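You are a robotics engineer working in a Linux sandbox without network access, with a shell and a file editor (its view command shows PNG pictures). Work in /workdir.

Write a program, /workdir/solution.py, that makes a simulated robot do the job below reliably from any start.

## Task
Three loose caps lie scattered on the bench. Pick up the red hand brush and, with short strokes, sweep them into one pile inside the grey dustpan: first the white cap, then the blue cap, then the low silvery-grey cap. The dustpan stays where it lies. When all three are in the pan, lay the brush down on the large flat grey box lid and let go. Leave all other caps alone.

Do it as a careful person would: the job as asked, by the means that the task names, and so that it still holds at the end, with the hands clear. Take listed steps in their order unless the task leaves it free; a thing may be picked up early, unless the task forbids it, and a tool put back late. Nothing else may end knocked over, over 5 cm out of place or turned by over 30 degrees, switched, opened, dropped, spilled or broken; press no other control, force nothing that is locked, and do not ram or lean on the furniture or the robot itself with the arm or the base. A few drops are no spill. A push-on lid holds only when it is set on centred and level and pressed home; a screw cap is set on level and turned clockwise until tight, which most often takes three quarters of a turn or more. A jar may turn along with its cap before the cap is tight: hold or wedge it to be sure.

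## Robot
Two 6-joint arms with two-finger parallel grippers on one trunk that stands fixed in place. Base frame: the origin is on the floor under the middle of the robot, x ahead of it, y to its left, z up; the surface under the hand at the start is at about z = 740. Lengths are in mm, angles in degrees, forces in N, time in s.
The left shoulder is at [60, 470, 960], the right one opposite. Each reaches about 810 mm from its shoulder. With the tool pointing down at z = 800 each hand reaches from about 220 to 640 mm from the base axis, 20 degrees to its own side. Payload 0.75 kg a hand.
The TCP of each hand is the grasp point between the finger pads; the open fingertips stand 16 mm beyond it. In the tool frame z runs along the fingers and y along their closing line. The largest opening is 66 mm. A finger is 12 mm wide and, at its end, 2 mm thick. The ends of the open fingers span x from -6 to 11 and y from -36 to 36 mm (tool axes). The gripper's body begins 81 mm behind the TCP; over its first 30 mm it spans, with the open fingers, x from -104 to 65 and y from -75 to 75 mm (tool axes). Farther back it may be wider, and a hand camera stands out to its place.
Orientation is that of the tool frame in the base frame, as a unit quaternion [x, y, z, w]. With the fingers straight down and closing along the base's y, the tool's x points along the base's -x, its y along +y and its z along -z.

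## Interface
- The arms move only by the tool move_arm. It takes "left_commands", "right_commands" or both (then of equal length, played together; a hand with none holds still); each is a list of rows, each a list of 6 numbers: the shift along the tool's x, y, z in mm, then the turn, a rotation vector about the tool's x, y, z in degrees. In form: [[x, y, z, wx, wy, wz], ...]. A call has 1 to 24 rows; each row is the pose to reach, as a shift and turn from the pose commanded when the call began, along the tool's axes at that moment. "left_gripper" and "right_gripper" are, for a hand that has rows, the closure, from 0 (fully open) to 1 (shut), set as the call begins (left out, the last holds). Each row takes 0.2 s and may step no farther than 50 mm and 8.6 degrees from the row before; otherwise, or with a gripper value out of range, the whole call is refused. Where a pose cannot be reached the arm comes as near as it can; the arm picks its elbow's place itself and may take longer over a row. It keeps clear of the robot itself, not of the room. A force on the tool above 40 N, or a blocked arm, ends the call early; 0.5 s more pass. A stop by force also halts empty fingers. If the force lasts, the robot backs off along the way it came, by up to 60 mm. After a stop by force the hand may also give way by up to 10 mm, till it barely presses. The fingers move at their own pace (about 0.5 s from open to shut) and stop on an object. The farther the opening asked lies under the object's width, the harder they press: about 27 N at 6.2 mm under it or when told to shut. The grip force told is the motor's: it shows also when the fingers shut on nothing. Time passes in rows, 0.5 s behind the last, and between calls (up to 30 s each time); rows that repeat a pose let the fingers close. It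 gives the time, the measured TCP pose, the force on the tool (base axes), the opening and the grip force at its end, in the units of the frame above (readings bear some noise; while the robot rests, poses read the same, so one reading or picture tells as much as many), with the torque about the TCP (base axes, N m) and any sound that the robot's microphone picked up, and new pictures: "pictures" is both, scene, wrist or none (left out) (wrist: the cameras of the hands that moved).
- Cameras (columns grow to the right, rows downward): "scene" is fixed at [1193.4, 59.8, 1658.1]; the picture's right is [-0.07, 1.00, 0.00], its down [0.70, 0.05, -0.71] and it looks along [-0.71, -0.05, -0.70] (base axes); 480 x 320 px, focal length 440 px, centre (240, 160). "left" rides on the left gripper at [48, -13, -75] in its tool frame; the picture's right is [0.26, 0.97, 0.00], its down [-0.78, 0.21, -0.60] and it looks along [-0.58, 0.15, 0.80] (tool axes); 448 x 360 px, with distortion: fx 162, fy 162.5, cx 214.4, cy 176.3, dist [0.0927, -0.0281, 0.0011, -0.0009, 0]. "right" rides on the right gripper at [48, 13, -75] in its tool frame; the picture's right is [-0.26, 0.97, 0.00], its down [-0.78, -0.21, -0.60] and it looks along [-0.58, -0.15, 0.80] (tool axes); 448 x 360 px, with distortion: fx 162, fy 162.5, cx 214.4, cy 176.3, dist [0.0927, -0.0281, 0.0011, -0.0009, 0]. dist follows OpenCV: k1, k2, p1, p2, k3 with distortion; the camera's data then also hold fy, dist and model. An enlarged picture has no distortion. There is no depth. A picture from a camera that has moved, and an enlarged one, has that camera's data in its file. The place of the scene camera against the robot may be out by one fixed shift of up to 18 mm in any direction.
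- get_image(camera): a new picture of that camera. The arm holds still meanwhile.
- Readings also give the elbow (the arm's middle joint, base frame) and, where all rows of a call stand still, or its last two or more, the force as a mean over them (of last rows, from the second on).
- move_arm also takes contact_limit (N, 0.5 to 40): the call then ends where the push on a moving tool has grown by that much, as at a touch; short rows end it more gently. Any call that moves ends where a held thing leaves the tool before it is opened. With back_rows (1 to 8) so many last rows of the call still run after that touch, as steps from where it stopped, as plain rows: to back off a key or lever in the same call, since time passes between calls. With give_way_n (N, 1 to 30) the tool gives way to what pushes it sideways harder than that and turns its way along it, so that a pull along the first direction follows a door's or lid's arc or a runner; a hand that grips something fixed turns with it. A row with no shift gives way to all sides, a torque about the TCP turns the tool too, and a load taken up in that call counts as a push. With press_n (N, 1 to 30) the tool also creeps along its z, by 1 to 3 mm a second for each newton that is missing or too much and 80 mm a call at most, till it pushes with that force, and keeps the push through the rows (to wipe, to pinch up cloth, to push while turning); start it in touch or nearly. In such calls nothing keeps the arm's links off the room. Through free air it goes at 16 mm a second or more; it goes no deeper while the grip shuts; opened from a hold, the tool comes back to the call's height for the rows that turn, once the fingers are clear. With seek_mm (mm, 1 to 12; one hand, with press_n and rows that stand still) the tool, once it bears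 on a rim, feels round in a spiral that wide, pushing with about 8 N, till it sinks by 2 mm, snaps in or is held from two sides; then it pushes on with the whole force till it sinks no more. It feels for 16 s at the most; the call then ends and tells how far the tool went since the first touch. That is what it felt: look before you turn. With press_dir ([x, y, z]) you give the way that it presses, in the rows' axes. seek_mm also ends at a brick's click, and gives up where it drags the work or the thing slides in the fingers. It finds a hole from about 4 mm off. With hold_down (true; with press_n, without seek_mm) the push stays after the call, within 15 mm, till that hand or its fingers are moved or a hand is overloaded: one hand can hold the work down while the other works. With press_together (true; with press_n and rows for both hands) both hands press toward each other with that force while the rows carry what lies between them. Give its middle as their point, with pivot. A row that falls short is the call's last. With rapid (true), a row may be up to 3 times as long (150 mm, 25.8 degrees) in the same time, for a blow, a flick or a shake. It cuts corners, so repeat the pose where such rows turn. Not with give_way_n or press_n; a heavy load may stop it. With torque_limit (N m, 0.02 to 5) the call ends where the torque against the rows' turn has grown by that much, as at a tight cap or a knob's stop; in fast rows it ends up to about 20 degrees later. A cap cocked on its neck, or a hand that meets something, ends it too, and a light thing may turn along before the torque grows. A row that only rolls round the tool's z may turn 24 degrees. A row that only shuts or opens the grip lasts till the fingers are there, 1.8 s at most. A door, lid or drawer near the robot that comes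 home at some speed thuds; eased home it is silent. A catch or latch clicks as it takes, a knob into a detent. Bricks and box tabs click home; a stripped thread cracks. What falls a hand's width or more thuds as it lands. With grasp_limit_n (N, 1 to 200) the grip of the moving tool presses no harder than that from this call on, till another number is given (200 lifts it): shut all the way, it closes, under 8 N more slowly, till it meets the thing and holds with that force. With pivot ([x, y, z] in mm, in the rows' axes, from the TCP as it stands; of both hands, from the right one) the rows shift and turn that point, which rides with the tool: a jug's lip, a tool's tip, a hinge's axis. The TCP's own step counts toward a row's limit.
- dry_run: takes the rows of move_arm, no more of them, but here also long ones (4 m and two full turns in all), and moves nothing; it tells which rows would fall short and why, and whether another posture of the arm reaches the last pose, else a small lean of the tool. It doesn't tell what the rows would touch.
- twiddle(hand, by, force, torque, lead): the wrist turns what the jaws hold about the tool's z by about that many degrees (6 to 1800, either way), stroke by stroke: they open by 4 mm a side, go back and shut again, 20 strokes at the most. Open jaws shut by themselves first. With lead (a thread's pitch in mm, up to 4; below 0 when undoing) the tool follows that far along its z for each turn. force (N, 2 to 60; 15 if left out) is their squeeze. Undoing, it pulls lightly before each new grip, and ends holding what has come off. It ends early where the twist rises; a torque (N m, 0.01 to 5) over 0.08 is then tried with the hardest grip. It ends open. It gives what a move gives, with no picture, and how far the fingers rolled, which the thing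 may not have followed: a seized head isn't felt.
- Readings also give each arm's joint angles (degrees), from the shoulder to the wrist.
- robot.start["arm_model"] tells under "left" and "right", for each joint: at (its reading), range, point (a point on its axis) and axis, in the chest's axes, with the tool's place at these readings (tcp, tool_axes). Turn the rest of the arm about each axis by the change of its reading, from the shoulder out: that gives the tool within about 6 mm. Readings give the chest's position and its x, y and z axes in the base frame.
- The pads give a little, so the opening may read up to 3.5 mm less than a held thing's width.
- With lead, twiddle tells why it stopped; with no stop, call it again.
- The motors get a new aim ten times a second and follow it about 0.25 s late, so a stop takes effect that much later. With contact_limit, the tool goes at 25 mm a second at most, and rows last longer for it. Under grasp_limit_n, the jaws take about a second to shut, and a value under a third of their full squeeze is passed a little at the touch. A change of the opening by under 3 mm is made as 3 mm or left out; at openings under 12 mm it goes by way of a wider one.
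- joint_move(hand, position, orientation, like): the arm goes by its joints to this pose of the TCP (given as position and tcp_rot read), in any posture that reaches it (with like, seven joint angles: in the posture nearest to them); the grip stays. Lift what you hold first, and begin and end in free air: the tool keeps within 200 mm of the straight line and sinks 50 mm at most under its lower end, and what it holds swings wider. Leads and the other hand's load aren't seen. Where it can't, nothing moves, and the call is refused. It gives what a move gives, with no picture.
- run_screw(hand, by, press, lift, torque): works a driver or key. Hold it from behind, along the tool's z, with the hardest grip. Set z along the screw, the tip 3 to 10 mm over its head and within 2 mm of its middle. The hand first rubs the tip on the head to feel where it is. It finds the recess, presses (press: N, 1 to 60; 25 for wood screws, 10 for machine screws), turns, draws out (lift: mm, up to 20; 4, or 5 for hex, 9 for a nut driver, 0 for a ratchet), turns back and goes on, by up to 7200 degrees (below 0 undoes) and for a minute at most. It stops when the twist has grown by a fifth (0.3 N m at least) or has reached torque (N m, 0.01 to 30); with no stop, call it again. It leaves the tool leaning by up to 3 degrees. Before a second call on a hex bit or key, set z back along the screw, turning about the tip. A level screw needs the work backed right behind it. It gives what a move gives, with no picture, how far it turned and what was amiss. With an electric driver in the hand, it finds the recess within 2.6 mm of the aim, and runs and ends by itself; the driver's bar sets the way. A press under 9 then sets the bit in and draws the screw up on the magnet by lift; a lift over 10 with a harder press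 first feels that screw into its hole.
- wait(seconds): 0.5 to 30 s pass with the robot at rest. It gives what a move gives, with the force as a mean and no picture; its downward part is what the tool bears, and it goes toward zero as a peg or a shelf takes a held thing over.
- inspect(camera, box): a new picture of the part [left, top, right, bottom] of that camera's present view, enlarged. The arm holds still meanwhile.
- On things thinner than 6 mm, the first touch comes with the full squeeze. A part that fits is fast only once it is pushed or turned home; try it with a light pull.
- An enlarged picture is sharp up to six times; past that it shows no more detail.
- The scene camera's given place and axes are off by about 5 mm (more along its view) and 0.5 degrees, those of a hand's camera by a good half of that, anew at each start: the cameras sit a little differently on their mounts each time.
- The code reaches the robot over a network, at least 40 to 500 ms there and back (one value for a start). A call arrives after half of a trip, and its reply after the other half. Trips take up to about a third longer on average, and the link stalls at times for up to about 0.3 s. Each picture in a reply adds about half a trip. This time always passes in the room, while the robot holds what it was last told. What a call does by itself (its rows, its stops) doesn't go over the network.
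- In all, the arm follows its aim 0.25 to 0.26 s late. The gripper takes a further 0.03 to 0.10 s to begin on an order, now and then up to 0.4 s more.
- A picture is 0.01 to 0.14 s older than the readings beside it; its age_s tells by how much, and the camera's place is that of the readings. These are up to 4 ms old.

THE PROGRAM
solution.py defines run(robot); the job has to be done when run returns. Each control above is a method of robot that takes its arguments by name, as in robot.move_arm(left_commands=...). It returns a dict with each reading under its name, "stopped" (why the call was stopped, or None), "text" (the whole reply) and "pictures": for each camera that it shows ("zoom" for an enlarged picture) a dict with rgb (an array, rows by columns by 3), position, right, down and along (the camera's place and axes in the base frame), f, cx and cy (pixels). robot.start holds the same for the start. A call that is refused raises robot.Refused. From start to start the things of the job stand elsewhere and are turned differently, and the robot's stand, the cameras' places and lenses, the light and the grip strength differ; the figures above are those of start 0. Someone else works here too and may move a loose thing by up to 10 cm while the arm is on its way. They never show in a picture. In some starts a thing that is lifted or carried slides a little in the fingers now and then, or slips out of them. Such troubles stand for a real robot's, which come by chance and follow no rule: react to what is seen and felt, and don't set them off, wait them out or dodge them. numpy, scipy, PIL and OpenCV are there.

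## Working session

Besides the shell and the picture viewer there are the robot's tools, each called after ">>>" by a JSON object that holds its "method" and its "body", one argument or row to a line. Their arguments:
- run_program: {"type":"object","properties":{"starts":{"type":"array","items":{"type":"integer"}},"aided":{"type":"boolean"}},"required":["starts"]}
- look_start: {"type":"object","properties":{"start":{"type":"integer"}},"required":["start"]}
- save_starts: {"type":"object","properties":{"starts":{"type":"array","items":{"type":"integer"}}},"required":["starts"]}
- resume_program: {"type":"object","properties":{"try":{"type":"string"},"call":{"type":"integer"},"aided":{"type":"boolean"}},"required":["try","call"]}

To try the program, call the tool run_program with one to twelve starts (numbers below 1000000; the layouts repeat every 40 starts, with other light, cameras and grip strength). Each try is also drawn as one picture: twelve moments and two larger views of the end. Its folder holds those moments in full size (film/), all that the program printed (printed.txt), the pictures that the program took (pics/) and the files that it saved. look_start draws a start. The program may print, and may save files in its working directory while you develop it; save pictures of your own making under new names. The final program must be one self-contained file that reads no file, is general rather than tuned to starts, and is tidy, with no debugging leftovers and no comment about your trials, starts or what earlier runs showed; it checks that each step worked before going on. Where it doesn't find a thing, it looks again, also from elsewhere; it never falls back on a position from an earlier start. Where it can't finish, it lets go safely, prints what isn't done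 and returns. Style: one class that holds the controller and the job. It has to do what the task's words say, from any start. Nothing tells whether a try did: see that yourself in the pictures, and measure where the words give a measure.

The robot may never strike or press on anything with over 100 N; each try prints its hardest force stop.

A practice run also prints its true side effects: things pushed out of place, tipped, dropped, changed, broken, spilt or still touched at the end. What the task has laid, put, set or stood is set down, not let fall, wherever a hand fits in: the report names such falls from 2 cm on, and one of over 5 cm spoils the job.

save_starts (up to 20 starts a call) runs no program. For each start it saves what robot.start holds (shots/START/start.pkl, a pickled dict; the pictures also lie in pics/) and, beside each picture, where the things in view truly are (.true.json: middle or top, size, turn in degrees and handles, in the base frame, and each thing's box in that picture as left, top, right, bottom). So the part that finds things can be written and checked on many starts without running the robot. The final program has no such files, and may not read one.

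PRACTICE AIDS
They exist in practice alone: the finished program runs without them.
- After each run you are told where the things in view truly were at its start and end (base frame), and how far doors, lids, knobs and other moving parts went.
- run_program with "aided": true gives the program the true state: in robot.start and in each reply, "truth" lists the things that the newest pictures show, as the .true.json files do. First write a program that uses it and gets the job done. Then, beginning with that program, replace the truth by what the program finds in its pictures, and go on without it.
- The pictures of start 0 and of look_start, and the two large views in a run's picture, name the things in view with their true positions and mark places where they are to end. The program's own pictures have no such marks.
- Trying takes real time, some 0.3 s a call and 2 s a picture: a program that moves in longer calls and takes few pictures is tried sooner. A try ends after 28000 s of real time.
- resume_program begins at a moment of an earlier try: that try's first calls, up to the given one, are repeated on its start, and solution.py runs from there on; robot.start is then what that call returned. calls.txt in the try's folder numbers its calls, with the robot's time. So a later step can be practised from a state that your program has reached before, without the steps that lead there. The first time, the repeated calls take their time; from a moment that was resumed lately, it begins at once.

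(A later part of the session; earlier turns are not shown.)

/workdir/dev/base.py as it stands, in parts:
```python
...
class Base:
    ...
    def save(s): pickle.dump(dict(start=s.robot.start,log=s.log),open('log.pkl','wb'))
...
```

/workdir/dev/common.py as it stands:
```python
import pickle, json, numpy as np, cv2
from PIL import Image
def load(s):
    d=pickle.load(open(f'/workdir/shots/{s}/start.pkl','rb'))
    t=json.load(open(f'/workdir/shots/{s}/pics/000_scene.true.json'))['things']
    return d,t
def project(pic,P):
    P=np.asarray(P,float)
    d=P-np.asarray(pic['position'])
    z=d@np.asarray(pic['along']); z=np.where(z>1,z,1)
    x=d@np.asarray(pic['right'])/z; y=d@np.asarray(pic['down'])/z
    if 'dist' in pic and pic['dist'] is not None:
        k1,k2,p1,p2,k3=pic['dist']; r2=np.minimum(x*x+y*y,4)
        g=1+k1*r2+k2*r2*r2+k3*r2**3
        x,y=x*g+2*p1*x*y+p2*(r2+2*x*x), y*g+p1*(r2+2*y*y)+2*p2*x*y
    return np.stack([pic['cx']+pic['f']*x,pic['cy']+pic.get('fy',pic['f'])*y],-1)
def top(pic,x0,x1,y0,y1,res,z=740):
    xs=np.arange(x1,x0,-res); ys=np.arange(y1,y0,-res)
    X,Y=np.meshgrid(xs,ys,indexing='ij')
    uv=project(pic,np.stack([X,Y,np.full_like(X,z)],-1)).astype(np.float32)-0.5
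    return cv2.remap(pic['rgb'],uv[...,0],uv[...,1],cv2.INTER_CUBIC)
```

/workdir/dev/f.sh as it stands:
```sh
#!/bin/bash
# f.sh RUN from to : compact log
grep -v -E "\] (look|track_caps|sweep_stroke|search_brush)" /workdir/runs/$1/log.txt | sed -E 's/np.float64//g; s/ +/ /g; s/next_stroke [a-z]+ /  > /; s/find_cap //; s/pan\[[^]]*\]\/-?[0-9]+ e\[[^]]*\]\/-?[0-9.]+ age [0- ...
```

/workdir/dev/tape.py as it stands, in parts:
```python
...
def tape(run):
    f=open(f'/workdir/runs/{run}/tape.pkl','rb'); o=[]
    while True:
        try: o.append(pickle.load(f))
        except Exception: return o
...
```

```bash
cd /workdir && ls runs/051_start218; wc -l runs/051_start218/printed.txt; dev/f.sh 051_start218 1 400 | head -150
```

```text
calls.txt
film
film.png
log.txt
pics
printed.txt
solution.py
tape.pkl
6 runs/051_start218/printed.txt
[7] survey 
 brush[248 -214]/74/r0/z-1 e[2 -4]/-0.8
 pan[725 287]/-173 e[7 0]/-0.2
 lid[542 -290]/90 e[2 0]/-0.2
 bench[202 500]/0
 white[567 -70] e[1 0]
 blue[356 15] e[2 0]
 grey[288 122] e[7 7]
 offs [0.1 -0.2 -0.2 0.4 -0.5 0.2 0.6 -0.1 -0.1 -2.2 -0.3 5 ]
[9] check_brush right True brush[247 -215]/75/r0/z-1 e[1 -5]/-0.1
[13] take right w 35.6 drop []
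[25] put brush[340 -140]/-90/r0/z0 e[2 -4]/0.0
[27] check_brush left True brush[336 -137]/-91/r0/z-1 e[-2 -1]/-0.7
[31] take left w 21.6 drop [(-3.0)]
[32] white[566 -70] e[0 0] slide -0.5 w 21.6
[32]   > at [198.8 336.2] dir -173 turn 0 L 60 hold [-1 116 14 -28] price 62.5
[35] white[508 -79] e[-1 -1] slide 0 w 21.6 OFF along -2 side 2
[35]   > at [256.9 338.6] dir 179 turn -7 L 95 hold [-1 116 3 -14] price 59.6
[38] white[416 -82] e[1 -4] slide 1 w 21.6 OFF along -2 side 4
[38]   > at [349.5 330.2] dir 44 turn -142 L 85 hold [1 120 25 -14] price 57.7
[41] white[477 -23] e[1 -4] slide -2 w 21.6 OFF along 0 side -1
[42] find_pan pan[723 283]/-173 e[4 -4]/-0.1
[43] white[477 -24] e[1 -5] slide 1 w 21.6
[43]   > at [280 274.4] dir 97 turn -90 L 80 hold [1 120 25 -14] price 54.4
[46] white[472 59] e[6 -2] slide 0 w 21.6 OFF along 2 side -5
[46]   > at [275.2 192 ] dir 127 turn -60 L 110 hold [1 120 25 -14] price 52.3
[49] white[401 143] e[1 -5] slide 0 w 21.6 OFF along -0 side 6
[49]   > at [335.6 100 ] dir 134 turn -53 L 70 hold [1 120 25 0] price 49.3
[52] white[348 193] e[-1 -6] slide 1 w 21.6 OFF along 3 side 2
[52]   > at [381.9 42.8] dir 142 turn -45 L 90 hold [1 120 25 14] price 45.7
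[55] white[288 224] e[0 -2] slide 1 w 21.6 OFF along -23 side 13
[55]   > at [438.5 5 ] dir 142 turn -45 L 55 hold [1 120 25 28] price 43.9
[59] white[257 239] e[-1 -1] slide 0 w 21.6 OFF along -22 side 7
[59]   > at [466.6 -13.5] dir 157 turn -30 L 15 hold [-1 92 3 0] price 39.2
[62] white[246 247] e[3 -1] slide 2 w 21.6 OFF along -2 side -3
[62]   > at [476.9 -22.6] dir 74 turn -112 L 65 hold [-1 120 25 14] price 36.9
[65] white[245 246] e[2 -2] slide 7 w 21.6 OFF along -66 side 0
[78] put brush[320 -100]/-105/r0/z0 e[28 17]/18.0
[79] check_brush left False brush[320 -100]/-105/r0/z0 e[28 17]/18.0
[79] take raised the brush isn't where it was
[82] find_brush brush[319 -160]/-120/r90/z19 e[27 -43]/2.6
[83] check_brush right True brush[319 -159]/-121/r90/z20 e[27 -42]/2.2
[93] find_brush brush[243 -130]/-119/r180/z70 e[-15 -34]/-0.1
[95] check_brush left True brush[239 -132]/-119/r180/z71 e[-19 -36]/0.0
[108] find_brush brush[427 60]/-0/r0/z-0 e[-1 0]/-0.4
[109] check_brush left True brush[425 60]/-0/r0/z-1 e[-3 0]/-0.3
[114] take left w 21.3 drop [(-2.0)]
[115] white[244 246] e[1 -2] slide 1 w 21.3
[115]   > at [479.5 -19 ] dir 135 turn -53 L 20 hold [-1 120 25 0] price 59.6
[118] white[231 263] e[4 0] slide 0 w 21.3 OFF along 2 side -2
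[119] find_pan pan[723 286]/-173 e[4 -1]/-0.2
[120] white[231 265] e[4 2] slide 1 w 21.3
[120]   > at [490.7 -37.5] dir 82 turn -105 L 80 hold [-1 120 25 0] price 44.2
[123] white[230 263] e[3 0] slide 6 w 21.6 OFF along -81 side 1
[123]   > at [491.6 -36.4] dir 89 turn -98 L 40 hold [-1 120 25 0] price 53.1
[126] white[230 263] e[3 0] slide 7 w 21.6 OFF along -41 side 0
[140] put brush[380 420]/-120/r0/z0 e[54 -22]/8.0
[141] check_brush left False brush[380 420]/-120/r0/z0 e[54 -22]/8.0
[141] take raised the brush isn't where it was
[143] find_brush brush[326 441]/-128/r180/z69 e[0 -1]/0.2
[144] check_brush left True brush[327 442]/-127/r180/z70 e[1 0]/0.6
[157] find_brush brush[486 60]/-1/r0/z-1 e[-1 -1]/0.2
[158] check_brush left True brush[486 60]/-1/r0/z-1 e[-1 -1]/0.3
[163] take left w 21.3 drop [(-3.0)]
[164] white[228 263] e[1 0] slide -1 w 21.3
[164]   > at [492.3 -31.4] dir 89 turn -98 L 40 hold [-1 120 25 0] price 55.1
[167] white[227 301] e[0 -2] slide 1 w 21.3 OFF along -2 side 2
[167]   > at [489.3 -69.2] dir -69 turn 105 L 35 hold [1 116 3 -28] price 48.6
[170] white[229 300] e[2 -3] slide 3 w 21.6 OFF along -33 side 1
[171] find_pan pan[721 282]/-173 e[3 -5]/-0.0
[173] white[228 303] e[1 0] slide 3 w 21.6
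[173]   > at [487 -81] dir -68 turn 105 L 30 hold [1 116 3 -28] price 47.3
[176] white[228 301] e[1 -2] slide 8 w 21.6 OFF along -28 side -0
[190] put brush[320 -100]/-105/r0/z0 e[8 28]/-10.0
[191] check_brush left False brush[320 -100]/-105/r0/z0 e[8 28]/-10.0
[191] take raised the brush isn't where it was
[194] find_brush brush[274 -125]/-97/r-90/z17 e[-38 3]/-1.9
[196] check_brush right True brush[275 -125]/-97/r-90/z17 e[-37 3]/-1.8
[208] find_brush brush[342 -143]/-96/r180/z68 e[0 -7]/-1.2
[210] check_brush left True brush[344 -138]/-95/r180/z69 e[2 -2]/0.1
[223] find_brush brush[464 58]/-16/r0/z-1 e[1 -1]/0.3
[224] check_brush left True brush[464 58]/-16/r0/z-1 e[1 -1]/0.3
[228] take left w 21.6 drop [(-1.0)]
[229] white[230 299] e[3 -4] slide 2 w 21.6
[229]   > at [487.9 -72.9] dir -68 turn 105 L 25 hold [1 116 3 -28] price 46.1
[232] white[230 297] e[3 -6] slide 5 w 21.6 OFF along -22 side -0
[232]   > at [487.5 -70.1] dir -68 turn 105 L 25 hold [1 116 3 -28] price 46.0
[235] white[229 298] e[2 -5] slide 3 w 21.6 OFF along -26 side -1
[235]   > at [488.6 -71.2] dir -68 turn 105 L 30 hold [1 116 3 -28] price 47.2
[238] white[230 298] e[3 -5] slide 2 w 21.6 OFF along -30 side 1
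[238]   > at [488 -71.3] dir -68 turn 105 L 25 hold [1 116 3 -28] price 46.4
[241] white[230 297] e[3 -6] slide 5 w 21.6 OFF along -24 side 0
[241]   > at [487.4 -70.2] dir -68 turn 105 L 25 hold [1 116 3 -28] price 45.9
[244] white[229 298] e[2 -5] slide 2 w 21.6 OFF along -26 side -1
[245] find_pan pan[723 287]/-173 e[5 0]/-0.0
[246] white[229 301] e[2 -2] slide 3 w 21.6
[246]   > at [487.8 -74.7] dir -68 turn 105 L 30 hold [1 116 3 -28] price 45.8
[249] white[230 300] e[3 -3] slide 3 w 21.6 OFF along -28 side 0
[249]   > at [487.2 -73 ] dir -68 turn 105 L 25 hold [1 116 3 -28] price 45.3
[252] white[231 300] e[4 -3] slide 3 w 21.6 OFF along -25 side 1
[252]   > at [486.5 -72.9] dir -68 turn 105 L 25 hold [1 116 3 -28] price 44.4
[255] white[232 300] e[5 -3] slide 3 w 21.6 OFF along -25 side 1
[255]   > at [485.8 -72.9] dir -68 turn 105 L 25 hold [1 116 3 -28] price 43.9
[258] white[230 300] e[3 -3] slide 6 w 21.6 OFF along -26 side -1
[258]   > at [487 -73.4] dir -68 turn 105 L 25 hold [1 116 3 -28] price 44.8
[261] white[231 300] e[4 -3] slide 3 w 21.6 OFF along -24 side 1
[262] find_pan pan[723 284]/-173 e[5 -3]/0.1
[263] white[230 303] e[3 0] slide 3 w 21.6
[263]   > at [487 -79.6] dir -68 turn 105 L 30 hold [1 116 3 -28] price 45.2
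[266] white[230 301] e[3 -2] slide 2 w 21.6 OFF along -28 side 0
[266]   > at [486.6 -78 ] dir -68 turn 105 L 25 hold [1 116 3 -28] price 44.7
[269] white[231 301] e[4 -2] slide 2 w 21.6 OFF along -25 side 1
[269]   > at [485.8 -77.7] dir -68 turn 105 L 25 hold [1 116 3 -28] price 44.1
[272] white[230 301] e[3 -2] slide 2 w 21.6 OFF along -26 side -1
[272]   > at [487.1 -78.1] dir -68 turn 105 L 25 hold [1 116 3 -28] price 45.5
[275] white[232 300] e[5 -3] slide 3 w 21.6 OFF along -23 side 2
[275]   > at [484.6 -77 ] dir -60 turn 112 L 35 hold [1 116 3 -28] price 43.1
[278] white[231 301] e[4 -2] slide 4 w 21.6 OFF along -37 side -1
[279] find_pan pan[724 281]/-173 e[6 -6]/0.2
[280] white[229 302] e[2 -1] slide 5 w 21.6
[280]   > at [488.2 -83 ] dir -68 turn 105 L 30 hold [1 116 3 -28] price 45.9
[283] white[230 301] e[3 -2] slide 4 w 21.6 OFF along -28 side 0
[283]   > at [487.5 -81.6] dir -68 turn 105 L 25 hold [1 116 3 -28] price 45.6
[286] white[229 302] e[2 -1] slide 4 w 21.6 OFF along -27 side -1
[286]   > at [488.5 -82.9] dir -68 turn 105 L 30 hold [1 116 3 -28] price 46.4
[289] white[229 300] e[2 -3] slide 4 w 21.6 OFF along -28 side 0
[289]   > at [487.9 -80.9] dir -68 turn 105 L 30 hold [1 116 3 -28] price 46.2
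[292] white[230 301] e[3 -2] slide 4 w 21.6 OFF along -30 side 1
[292]   > at [487.4 -81.2] dir -68 turn 105 L 25 hold [1 116 3 -28] price 45.4
[295] white[229 302] e[2 -1] slide 4 w 21.6 OFF along -26 side -1
[296] find_pan pan[724 280]/-173 e[5 -7]/0.2
[297] white[228 303] e[1 0] slide 5 w 21.6
[297]   > at [488.3 -84.7] dir -68 turn 105 L 30 hold [1 116 3 -28] price 47.0
[300] white[229 301] e[2 -2] slide 4 w 21.6 OFF along -28 side 0
[300]   > at [487.9 -83 ] dir -68 turn 105 L 30 hold [1 116 3 -28] price 46.6
[303] white[229 301] e[2 -2] slide 4 w 21.6 OFF along -29 side 1
[303]   > at [487.1 -82.3] dir -68 turn 105 L 30 hold [1 116 3 -28] price 46.0
[306] white[228 302] e[1 -1] slide 4 w 21.6 OFF along -31 side -1
[306]   > at [488.3 -83.2] dir -68 turn 105 L 30 hold [1 116 3 -28] price 47.2
[309] white[229 301] e[2 -2] slide 3 w 21.6 OFF along -29 side 0
[309]   > at [487.7 -82.4] dir -68 turn 105 L 30 hold [1 116 3 -28] price 46.5
[324] put brush[380 420]/-150/r0/z0 e[40 -45]/9.0
```

```bash
cd /workdir && cat dev/inhand.py; cat dev/replay.py; cat dev/tape.py; python3 dev/inhand.py 051_start218 left 28 80
```

```text
from tape import *
from scipy.optimize import least_squares
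def true_brush(r):
    b=[t for t in r.get("truth",[]) if t["name"]=="hand brush"]
    if not b: return None
    b=b[0]; d=np.array(b["handles"][0])-b["centre"]; ext=b["foot_top_z"][1]-b["foot_top_z"][0]
    def res(v):
        R=rot_z(v[0])@rot_y(v[1])@rot_x(v[2])
        return [*(R@[-85,0,24]-d),(np.arccos(R[2,2])/DEG-b["tilt"]),wrap(v[0]-b["yaw"]*DEG)/DEG,abs(R[2])@[284,36,78]-ext]
    v=min((least_squares(res,[b["yaw"]*DEG,0.05,r0]) for r0 in (-0.3,0.3,3.1)),key=lambda o:o.cost).x
    R=rot_z(v[0])@rot_y(v[1])@rot_x(v[2]); return frame(b["centre"]-R@[0,0,39],R),v
if __name__=="__main__":
    T=tape(sys.argv[1]); h=sys.argv[2]; last=T[-1][2]["state"]
    for i in range(int(sys.argv[3]),min(len(T),int(sys.argv[4]))):
        r=T[i][2]; t=true_brush(r)
        if t is None or (len(sys.argv)>5 and not r["pictures"]): continue
        q=inverse(h,pose_in(r,h)); p=forward(h,q+last[SLOT[h]]+FLEX*gravity(h,q)); rel=handle_grip()@np.linalg.inv(p)@t[0]
        e=Rotation.from_matrix(rel[:3,:3]).as_euler("ZYX")/DEG
        print(i,"%.0fs"%r["time_s"],"brush",t[0][:3,3],"pitch roll",t[1][1:]/DEG,"| in hand ypr",e,"grip at",local(t[0],p[:3,3]),"w",r[h+"_gripper_width"],"pic" if r["pictures"] else "")
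from tape import *
from PIL import Image
class End(Exception): pass
class Replay:
    class Refused(Exception): pass
    def __init__(s,T,upto): s.T,s.n,s.upto,s.start=T,0,upto,T[0][2]
    def __getattr__(s,name):
        def call(**k):
            if s.n>=s.upto: raise End
            s.n+=1; return s.T[s.n][2]
        return call
def upto(run,n):
    """The sweeper just before call n+1 is sent."""
    T=tape(run); s=Sweeper(Replay(T,n))
    try: s.work()
    except End: pass
    return s,T
def overlay(s,view,names,rgb,Z=3,state=None):
    state=s.state if state is None else state
    im=cv2.resize(rgb,None,fx=Z,fy=Z,interpolation=cv2.INTER_CUBIC); cam=s.camera(view,state)
    for name in names:
        pose=place(state[SLOT[name]])
        if name in CAPS: pts=np.array([29*way(a)+[0,0,CAPS[name]] for a in np.arange(0,6.28,0.3)])
        else: pts=edge_samples(name,local(pose,cam[:3,3]))[0]
        for p in project(view.lens,cam,apply(pose,pts)): cv2.circle(im,tuple(np.rint((p+0.5)*Z).astype(int).tolist()),2,(0,255,0),-1)
    return im
def show(*ims): Image.fromarray(np.hstack(ims)).save("/workdir/pics/z.png")
import pickle,sys,numpy as np
sys.path.insert(0,'/workdir/dev')
from main import *
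np.set_printoptions(precision=1,suppress=True,linewidth=220)
def tape(run):
    f=open(f'/workdir/runs/{run}/tape.pkl','rb'); o=[]
    while True:
        try: o.append(pickle.load(f))
        except Exception: return o
def pose_in(r,h): return frame(r[h+'_position'],Rotation.from_quat(r[h+'_tcp_rot']).as_matrix())
if __name__=='__main__':
    T=tape(sys.argv[1]); h=sys.argv[2]
    for i in range(int(sys.argv[3]),min(len(T),int(sys.argv[4]))):
        n,k,r=T[i]; p=pose_in(r,h)
        print(i,r['time_s'],'rows',len(k.get(h+'_commands',[])),p[:3,3],'reach %.0f'%norm(wrist(h,p)),np.array(r[h+'_joint angles'])[[0,1,3,4,5,6]],'F',np.array(r[h+'_wrist_force']),'w',r[h+'_gripper_width'],(r['stopped'] or '')[:18])
28 79s brush [ 338. -136.  740.] pitch roll [0. 0.] | in hand ypr [ 0.6 -6.9  0.3] grip at [-43.2   1.8 122.2] w 66.1 
29 81s brush [ 338. -136.  740.] pitch roll [0. 0.] | in hand ypr [ 0.6 -7.5  0.4] grip at [-40.7   1.1  59.9] w 66.1 
30 82s brush [ 336. -137.  740.] pitch roll [-0.   0.1] | in hand ypr [ 1.7 -7.4  0.2] grip at [-41.1   4.2  59.7] w 21.6 
31 85s brush [ 330.4 -124.8  863. ] pitch roll [ 0.3 -0.9] | in hand ypr [ 1.7 -7.5 -0.5] grip at [-40.7   3.   59.7] w 21.6 pic
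32 89s brush [608.2  98.  847.2] pitch roll [-6.4  0. ] | in hand ypr [ 1.7 -7.2  0.3] grip at [-38.9   3.2  60.7] w 21.6 pic
33 94s brush [597.4  59.4 880.9] pitch roll [ 9.1 27.7] | in hand ypr [ 1.2 -7.7 -0.1] grip at [-42.3   3.6  58.9] w 21.6 
34 97s brush [542.1  42.5 777.3] pitch roll [ 9.  28.8] | in hand ypr [ 1.3 -7.5  0.5] grip at [-41.1   4.1  58.4] w 21.6 
35 100s brush [551.7  90.5 847.3] pitch roll [-6.4 -1. ] | in hand ypr [ 1.2 -7.3 -0.7] grip at [-38.9   2.7  60.7] w 21.6 pic
36 104s brush [567.5  43.6 863.2] pitch roll [ 0.6 14.2] | in hand ypr [ 0.8 -5.8  0.3] grip at [-41.6   2.6  60.9] w 21.6 
37 108s brush [469.5  37.2 755.2] pitch roll [ 0.3 14.1] | in hand ypr [ 0.6 -6.7  0.3] grip at [-40.9   3.5  60.2] w 21.6 
38 110s brush [534.1  46.5 852.3] pitch roll [-6.7 -0.3] | in hand ypr [ 0.9 -7.  -0.2] grip at [-39.8   3.4  62.3] w 21.6 pic
39 114s brush [302.7 -45.1 906.2] pitch roll [ 21.7 -16.4] | in hand ypr [ 0.3 -7.1 -1. ] grip at [-39.3   2.6  61.1] w 21.6 
40 117s brush [370.8  25.2 801.2] pitch roll [ 22.3 -15.6] | in hand ypr [ 0.9 -7.  -0.8] grip at [-39.4   2.6  62. ] w 21.6 
41 120s brush [537.3 134.5 877.4] pitch roll [ 7.6 -2.2] | in hand ypr [ 1.  -7.3 -1.9] grip at [-39.7   2.8  61.6] w 21.6 pic
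42 123s brush [713.7 463.4 877.3] pitch roll [7.2 0. ] | in hand ypr [ 1.  -6.9  0. ] grip at [-40.7   2.3  63.2] w 21.6 pic
43 128s brush [596.1  97.5 849.3] pitch roll [-6.7 -0.3] | in hand ypr [ 0.8 -6.7  0. ] grip at [-40.9   3.4  62.9] w 21.6 pic
44 132s brush [366.  -63.9 907.2] pitch roll [ 22.7 -14.9] | in hand ypr [ 1.1 -6.2 -0.6] grip at [-37.1   0.8  61.7] w 21.6 
45 136s brush [370.4   2.4 804.7] pitch roll [ 20.4 -14.8] | in hand ypr [ 0.1 -8.6  0.2] grip at [-35.8   1.4  62.2] w 21.6 
46 139s brush [363.2 187.7 880.2] pitch roll [ 5.9 -0.3] | in hand ypr [-0.1 -8.8 -0.4] grip at [-36.4   0.1  61.7] w 21.6 pic
47 142s brush [406.1 -18.9 906.5] pitch roll [ 20.1 -13.9] | in hand ypr [ 0.4 -8.5  0.2] grip at [-36.4  -0.6  61.4] w 21.6 
48 146s brush [349.6  54.9 803. ] pitch roll [ 18.8 -13.1] | in hand ypr [ 0.1 -9.8  1.4] grip at [-36.   -1.5  61.7] w 21.6 
49 149s brush [262.9 234.6 856.6] pitch roll [-10.2   0. ] | in hand ypr [  0.2 -10.2  -0.6] grip at [-36.5  -2.4  59.5] w 21.6 pic
50 152s brush [355.4  56.1 911. ] pitch roll [18.5 -0. ] | in hand ypr [  1.  -10.2  -1.2] grip at [-36.1  -1.7  61.8] w 21.6 
51 156s brush [311.8  88.6 804. ] pitch roll [18.6  1.1] | in hand ypr [  0.9 -10.4   0.1] grip at [-36.1  -2.5  61.4] w 21.6 
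52 158s brush [195.6 134.4 884.1] pitch roll [2.9 1.5] | in hand ypr [  0.6 -10.7   0.7] grip at [-38.6  -3.5  59.7] w 21.6 pic
53 163s brush [329.7  92.1 909.3] pitch roll [17.9 16.1] | in hand ypr [  0.6 -10.4   0.4] grip at [-37.1  -1.4  61.7] w 21.6 
54 167s brush [264.9 130.1 808.3] pitch roll [17.7 15.8] | in hand ypr [  0.5 -10.4   0.3] grip at [-36.9  -2.3  62.1] w 21.6 
55 172s brush [375.3 383.2 881.1] pitch roll [ 4.  -0.4] | in hand ypr [  0.7 -10.5   0.2] grip at [-38.7   2.1  62.1] w 21.6 pic
56 177s brush [284.3 101.4 900.6] pitch roll [17.5 29.5] | in hand ypr [  0.5 -10.1   0.8] grip at [-37.1  -1.7  63.1] w 21.6 
57 181s brush [240.2 128.6 805.7] pitch roll [16.8 30. ] | in hand ypr [  0.3 -10.2   0.2] grip at [-37.1  -2.9  62.5] w 21.6 
58 186s brush [452.3 388.  886.6] pitch roll [7.8 5.8] | in hand ypr [  0.9 -10.3  -0.9] grip at [-38.6   2.   62. ] w 21.6 
59 188s brush [345.6 391.3 882.1] pitch roll [ 3.9 -0. ] | in hand ypr [  0.5 -10.    0.6] grip at [-38.2   2.5  62. ] w 21.6 pic
60 191s brush [347.7 297.1 871.1] pitch roll [-3.4 -0.7] | in hand ypr [  0.5 -10.1  -0.9] grip at [-40.7   2.7  62.8] w 21.6 
61 194s brush [320.9 306.5 755.1] pitch roll [-3.2 -2.1] | in hand ypr [  0.7 -10.   -2.1] grip at [-41.1   3.4  62. ] w 21.6 
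62 197s brush [386.5 328.3 853.6] pitch roll [-9.9 -0.9] | in hand ypr [ 0.7 -9.9 -0. ] grip at [-39.6   3.5  62.7] w 21.6 pic
63 202s brush [323.1 148.5 909.1] pitch roll [ 17.8 -14.5] | in hand ypr [  0.  -10.4  -0.3] grip at [-41.7  -1.1  60.8] w 21.6 
64 206s brush [328.1 219.9 812.2] pitch roll [  4.3 -13.3] | in hand ypr [  1.3 -24.6   0.2] grip at [-40.   -1.1  61.5] w 21.6 
65 208s brush [231.5 150.9 895.7] pitch roll [-10.5   0.9] | in hand ypr [  1.  -24.3   0.7] grip at [-38.7  -1.1  61.4] w 21.6 pic
66 212s brush [ 317.5 -110.1  877.7] pitch roll [-17.    0.3] | in hand ypr [  1.3 -24.1   0.4] grip at [-37.4   2.7  61.4] w 21.6 
67 215s brush [ 318.6 -109.7  772.6] pitch roll [-16.6  -1.4] | in hand ypr [  1.6 -23.8  -0.9] grip at [-37.8   3.4  62. ] w 21.6 
68 216s brush [ 315.4 -110.3  771.7] pitch roll [-16.4  -3.2] | in hand ypr [  1.7 -23.5  -3.1] grip at [-38.1   2.9  61.9] w 21.6 
69 217s brush [ 317.2 -110.1  764.7] pitch roll [-17.   -0.3] | in hand ypr [  1.6 -24.    0.1] grip at [-37.3   4.   61.9] w 21.6 
70 218s brush [ 317.4 -109.   759.7] pitch roll [-16.9  -0. ] | in hand ypr [  1.4 -23.9   0.4] grip at [-37.6   4.3  61.5] w 21.6 
71 219s brush [ 315.8 -107.6  752.6] pitch roll [-16.4  -1.1] | in hand ypr [  1.6 -23.8  -0.4] grip at [-37.7   3.9  61.9] w 21.6 
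72 220s brush [ 317.  -106.1  746.1] pitch roll [-13.9   0.5] | in hand ypr [  0.4 -21.2   1.2] grip at [-37.9   3.8  61.4] w 21.6 
73 221s brush [ 316.7 -105.3  743. ] pitch roll [-12.7  -0.4] | in hand ypr [  0.7 -20.    0.1] grip at [-38.1   4.3  61.8] w 21.6 
74 222s brush [ 318.4 -107.3  743. ] pitch roll [-12.9  -0.9] | in hand ypr [  0.5 -19.3  -0.4] grip at [-38.3   3.5  61.8] w 21.6 
75 223s brush [ 319.9 -107.5  743. ] pitch roll [-12.6   1.4] | in hand ypr [  0.2 -19.1   1.8] grip at [-38.4   4.1  61.5] w 21.6 
76 226s brush [ 324.9 -133.7  742.2] pitch roll [ 0.1 26.9] | in hand ypr [-11.4  -6.4  28.5] grip at [-71.8   2.4  57.4] w 29.4 
77 228s brush [ 324.7 -138.2  758. ] pitch roll [-0. 90.] | in hand ypr [-18.5  -6.3  92.4] grip at [-72.1  36.7  35. ] w 66.1 
78 229s brush [ 324.7 -138.2  758. ] pitch roll [-0. 90.] | in hand ypr [-18.3  -6.1  92.2] grip at [-70.3 103.5  31.7] w 66.1 
79 233s brush [ 324.7 -138.2  758. ] pitch roll [-0. 90.] | in hand ypr [-3.3 -3.6 90. ] grip at [-231.1  212.7   68.1] w 66.1 pic
```

View /workdir/runs/051_start218/film.png

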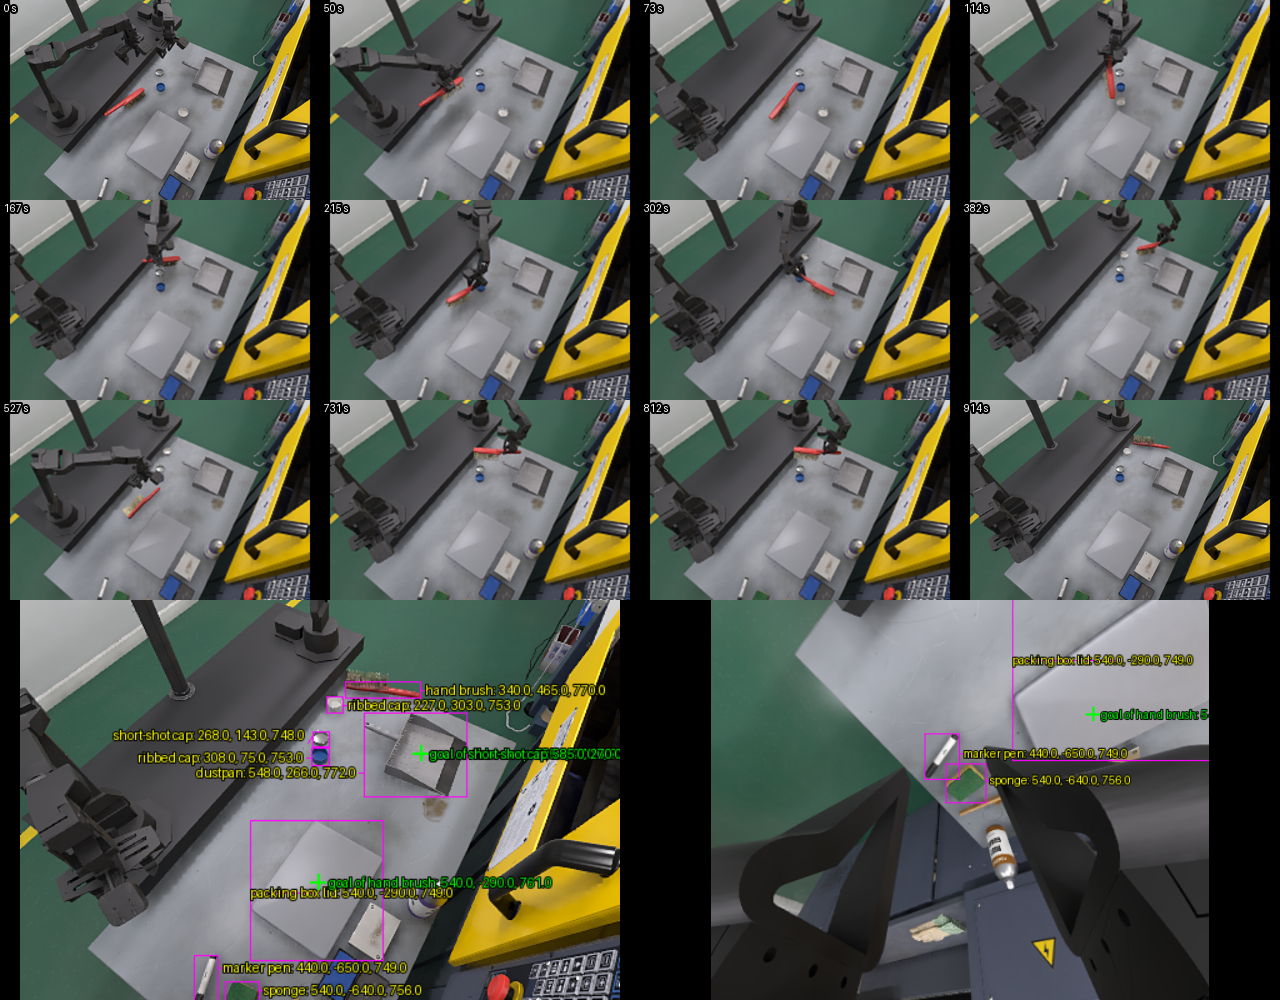

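```bash
cd /workdir && cat dev/lay.py dev/offline.py; ls shots | tr '\n' ' '
```

```text
from offline import *
from PIL import Image, ImageDraw
def draw(s, n, S=0.42, extra=None):
    W, H = int(1250*S), int(900*S); im = Image.new("RGB", (W, H), "white"); d = ImageDraw.Draw(im)
    P = lambda p: ((p[1] + 550) * S, (p[0]) * S)
    b = s.spot_of("bench")
    d.polygon([P((b[0], -550)), P((b[0], b[1])), P((b[0]+715, b[1])), P((b[0]+715, -550))], fill=(225,225,225))
    d.polygon([P((0,-550)),P((0,600)),P((175,600)),P((175,-550))], fill=(120,120,120))
    def box(pose, x0,x1,y0,y1,c): d.polygon([P(p) for p in apply(pose, [(x0,y0,0),(x1,y0,0),(x1,y1,0),(x0,y1,0)])], fill=c, outline="black")
    box(s.pose_of("lid"), -159,159,-119,119,(190,190,200)); pan=s.pose_of("pan")
    box(pan,0,219,-122,122,(170,170,170)); box(pan,0,46,-122,122,(90,90,90)); box(pan,219,343,-12,12,(170,170,170))
    box(s.pose_of("brush"),-142,142,-11,11,"red"); box(s.pose_of("brush"),-28,142,-18,18,"red")
    for k,c in zip(CAPS,("white","blue","grey")):
        x,y=P(s.spot_of(k)); d.ellipse([x-29*S,y-29*S,x+29*S,y+29*S],fill=c,outline="black")
    for h in SIDE:
        x,y=P(shoulder(h))
        for r in (590,850): d.ellipse([x-r*S,y-r*S,x+r*S,y+r*S],outline="green" if h=="left" else "orange")
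    d.text((5,5),str(n),fill="yellow")
    if extra: extra(d,P)
    return im
if __name__=="__main__":
    ns=[int(a) for a in sys.argv[1:]]; ims=[draw(setup(n),n) for n in ns]; w,h=ims[0].size
    o=Image.new("RGB",(3*w,h*((len(ns)+2)//3)),"white")
    for i,im in enumerate(ims): o.paste(im,(i%3*w,i//3*h))
    o.save("/workdir/pics/z.png")
    for n in ns:
        s=setup(n); print(n,"pan",s.state[SLOT["pan"]][[0,1]],round(wrap(s.state[SLOT["pan"]][3])/DEG),"bench",s.spot_of("bench")[:2],*[s.spot_of(k)[:2] for k in CAPS])
import sys,time,pickle; sys.path.insert(0,'/workdir/dev')
from main import *
from common import load
from plantest import LEFT,FRONT
np.set_printoptions(precision=1,suppress=True,linewidth=200)
def truth(tr):
    g=lambda k:[t for t in tr if t['name']==k]; o={}
    r=sorted(g('ribbed cap'),key=lambda c:-c['centre'][0])+g('short-shot cap')
    for n,c in zip(CAPS,r): o[n]=np.array([*c['centre'][:2],0])
    p=g('dustpan')[0]; a=p['yaw']*DEG; o['pan']=np.array([*(p['centre'][:2]+171.5*way(a)[:2]),a+np.pi])
    for n,k in(('lid','packing box lid'),('brush','hand brush')): p=g(k)[0]; o[n]=np.array([*p['centre'][:2],p['yaw']*DEG])
    return o
def setup(n):
    d,t=load(n); s=Sweeper(Record(start=d)); tr=truth(t); tr['bench']=np.array([min(FRONT[n],tr['grey'][0]-16),LEFT[n],0])
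    for k,v in tr.items(): s.state[SLOT[k]]=[*v[:2],BENCH,v[2],0,0]; s.found.add(k)
    for h in SIDE: s.view_of(h)
    return s
def simulate(n,noise=3,show=False):
    s=setup(n); rng=np.random.default_rng(n); o=f'{n:2d}'; t=time.time()
    for name in CAPS:
        k=0; first=None
        try:
            while k<40:
                st=s.next_stroke(name)
                if st is None: break
                if first is None: first=st.price
                L=st.length
                if st.mounts: L=st.gap+FLICK_TO/np.cos(st.direction-s.state[SLOT['pan']][3]) if st.gap<LIP_GAP+10 else st.gap-LIP_GAP
                if show: print(name,s.spot_of(name)[:2],local(s.pose_of('pan'),s.spot_of(name))[:2],'turn %d L %d'%(wrap(st.direction-s.state[SLOT['pan']][3])/DEG,L),st.hold/[1,1,DEG,DEG],st.mounts,round(st.price,1))
                s.state[SLOT[name]][:3]+=L*way(st.direction)+np.r_[rng.normal(0,noise,2),0]; k+=1
        except RuntimeError as e: o+=f' | {name} FAIL after {k}'; break
        s.swept.append(name); o+=f' | {k:2d} ({first:3.0f}) {local(s.pose_of("pan"),s.spot_of(name))[:2].round()}'
    print(o,f'{time.time()-t:.0f}s',flush=True)
if __name__=='__main__':
    for n in sys.argv[1:]: simulate(int(n.strip('v')),show='v' in n)
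0 1 10 11 12 13 14 15 16 17 18 19 2 20 21 22 23 24 25 26 27 28 29 3 30 31 32 33 34 35 36 37 38 39 4 5 6 7 8 9 
```

```bash
cd /workdir/dev && OMP_NUM_THREADS=1 python3 lay.py 4 10 31 33 37 24 18 35 17
```

```text
4 pan [652.5 444.4] -118 bench [226. 496.] [526. -41.] [400.  10.] [264.  94.]
10 pan [728.3 466. ] -121 bench [226. 480.] [593.  33.] [450.  10.] [345. 107.]
31 pan [611.7 435.8] -102 bench [178. 444.] [ 636. -111.] [400. -40.] [225.  39.]
33 pan [633.9 548.8] -95 bench [230. 556.] [615.  75.] [430.  73.] [397. 164.]
37 pan [649.4 301.1] -136 bench [184. 412.] [ 619. -124.] [ 402. -101.] [263. -11.]
24 pan [608.2 304.7] -66 bench [218. 364.] [ 661. -135.] [ 432. -140.] [323. -49.]
18 pan [718.2 286.9] -173 bench [194. 516.] [566. -70.] [354.  15.] [281. 115.]
35 pan [655.2 248.3] 160 bench [180. 484.] [ 593. -123.] [350. -40.] [264.  50.]
17 pan [451.2 408.2] -71 bench [174. 445.] [604. -28.] [354. -10.] [280.  60.]
```

View /workdir/pics/z.png

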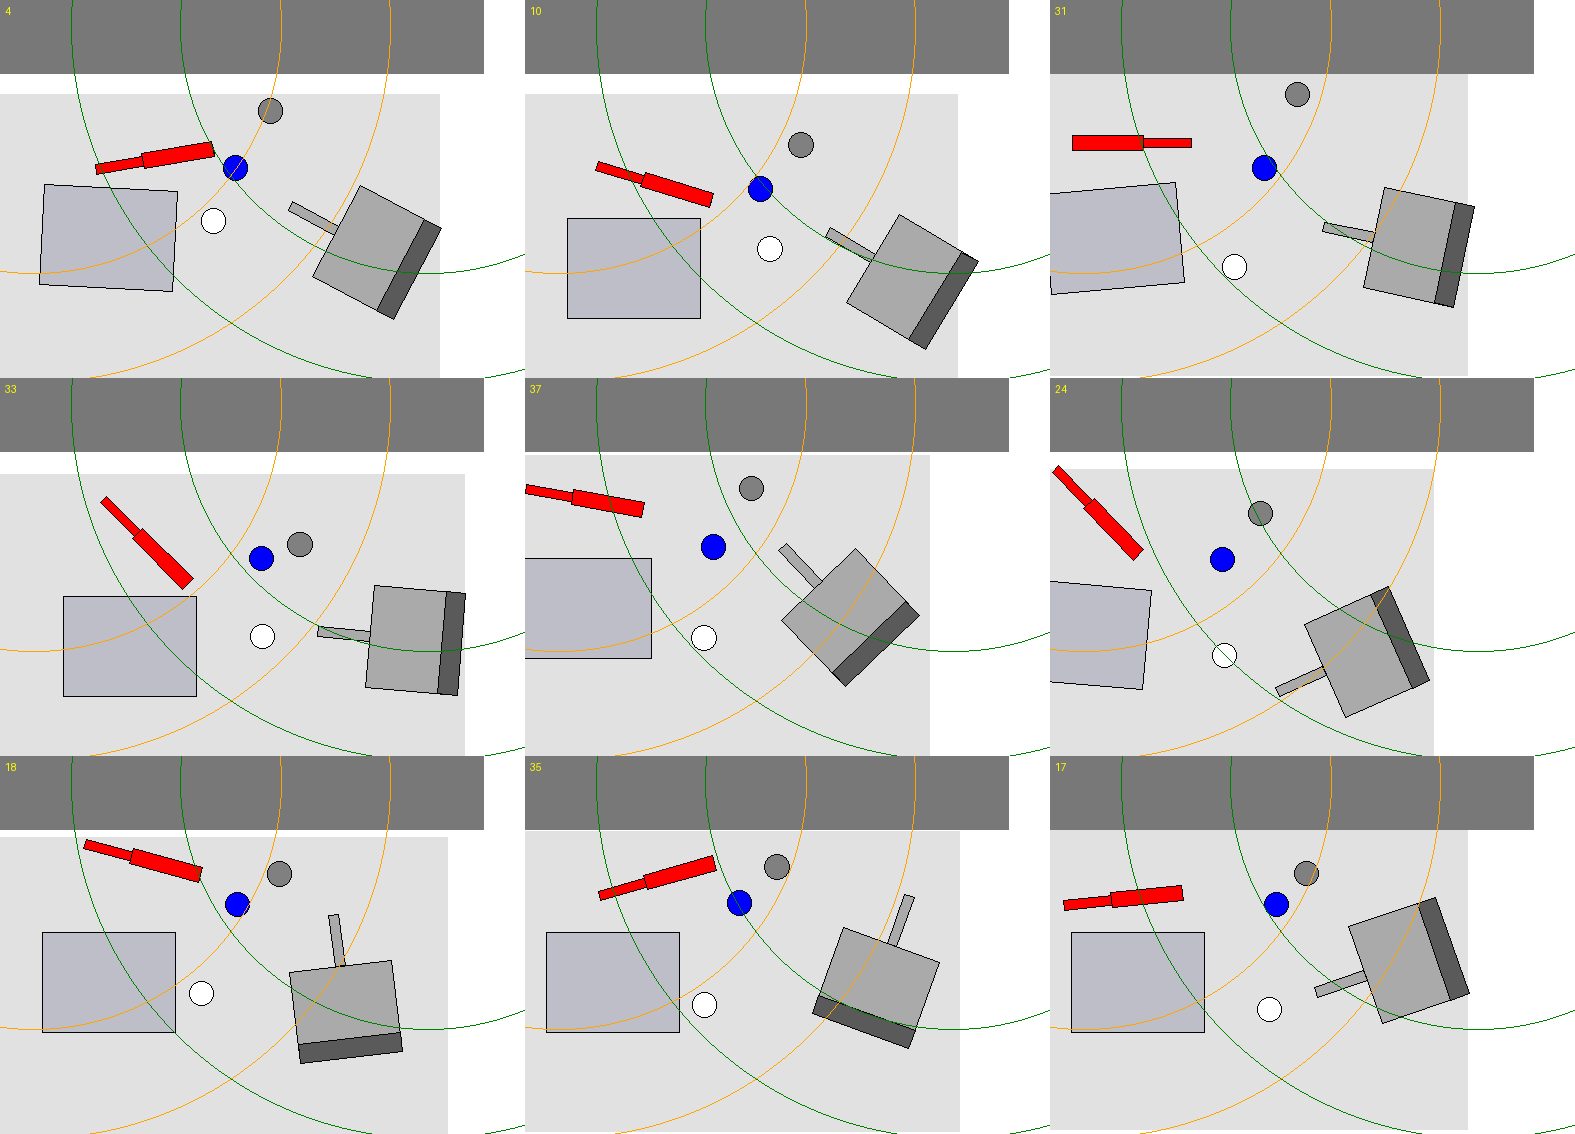

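```bash
cd /workdir/dev && cat > hp.py <<'E'
from inhand import *
from PIL import Image
T=tape("051_start218"); ims=[]
for i in (35,49,65,123):
    r=T[i][2]; ims.append(r["pictures"]["left"]["rgb"])
Image.fromarray(np.vstack([np.hstack(ims[:2]),np.hstack(ims[2:])])).resize((1344,1080)).save("/workdir/pics/z.png")
E
OMP_NUM_THREADS=1 python3 hp.py; sed -n 1,80p ../src/c_see.py
```

```text
    # ---------------------------------------------------------------- the map

    def known(self, name):
        return name in self.found

    def pose_of(self, name):
        return place(self.state[SLOT[name]])

    def spot_of(self, name):
        return self.state[SLOT[name]][:3].copy()

    def reset(self, name, value, spread):
        """Set an entry of the state anew, independent of all that was learnt."""
        slot = SLOT[name]
        self.state[slot] = value
        self.cov[slot, :], self.cov[:, slot] = 0, 0
        self.cov[slot, slot] = np.diag(np.square(spread))

    def loosen(self, name, spread):
        self.cov[SLOT[name], SLOT[name]] += np.diag(np.square(spread))

    def guess(self, name, value):
        """Put a thing on the map at a rough place."""
        height, tilt = (3, 1.5 * DEG) if name == "brush" else (0.5, 0)
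        self.reset(name, value, [60, 60, height, 0 if name in CAPS else 0.3, tilt, 0])

    def view_of(self, hand):
        """The newest picture of a hand's camera, prepared for measuring."""
        picture = self.reply["pictures"][hand]
        colour = np.log(cv2.GaussianBlur(picture["rgb"].astype(np.float32), (0, 0), 0.7) + 15)
        red = np.clip((colour[..., 0] - colour[..., 1:].max(-1) - 0.1) / 0.6, 0, 1)
        joints = inverse(hand, self.reading(hand))
        camera = frame(picture["position"], np.column_stack([picture[k] for k in ("right", "down", "along")]))
        lens = Record(focal=np.array([picture["f"], picture.get("fy", picture["f"])]),
                      centre=np.array([picture["cx"], picture["cy"]]) - 0.5, dist=picture.get("dist", np.zeros(5)),
                      mount=np.linalg.inv(forward(hand, joints)) @ camera,
                      free={held: free_mask(hand, held, red.shape, picture["cx"]) for held in (False, True)})
        self.lens[hand] = lens
        return Record(hand=hand, lens=lens, joints=joints + FLEX * gravity(hand, joints), colour=colour, red=red,
                      grey=colour.mean(-1), free=lens.free[self.holder == hand])

    @staticmethod
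    def camera(view, state):
        """Where the camera truly was, by this state."""
        joints = view.joints + state[SLOT[view.hand]] + state[SLOT["wobble"]]
        return forward(view.hand, joints) @ view.lens.mount @ place(state[SLOT[view.hand + " camera"]])

    def plan_view(self, view, image, points):
        """A picture's values at a grid of points, and where they are in free view."""
        pixels = project(view.lens, self.camera(view, self.state), points)
        return sample(image, pixels), sample(view.free, pixels)

    def solve(self, view, name, points, pixels, normals, sigma, start):
        """Fit the state so that a thing's points lie on these pixels, along the normals.

        Returns the state, its covariance, the misses in pixels and how surprising the fit is.
        """
        def misses(state):
            seen = project(view.lens, self.camera(view, state), apply(place(state[SLOT[name]]), points))
            return ((seen - pixels) * normals).sum(-1)

        active = [i for key in (view.hand, view.hand + " camera", "wobble", name)
                  for i in range(SLOT[key].start, SLOT[key].stop) if self.cov[i, i] > 0]
        state, slope = start, np.zeros((len(points), len(start)))
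        for step in range(6):
            miss = misses(state)
            if step % 3 == 0:
                for i in active:
                    slope[:, i] = (misses(state + 1e-4 * (np.arange(len(state)) == i)) - miss) / 1e-4
            noise = sigma ** 2 * (1 + (miss / (3.0 if step < 2 else 1.0)) ** 2 * (name not in CAPS))
            spread = slope @ self.cov @ slope.T
            total = spread + np.diag(noise)
            pull = np.linalg.solve(total, slope @ (state - self.state) - miss)
            state = self.state + self.cov @ slope.T @ pull
        shared = slope @ self.cov
        return state, self.cov - shared.T @ np.linalg.solve(total, shared), misses(state), pull @ spread @ pull

    def accept(self, name, state, cov):
        self.state, self.cov = state, (cov + cov.T) / 2
```

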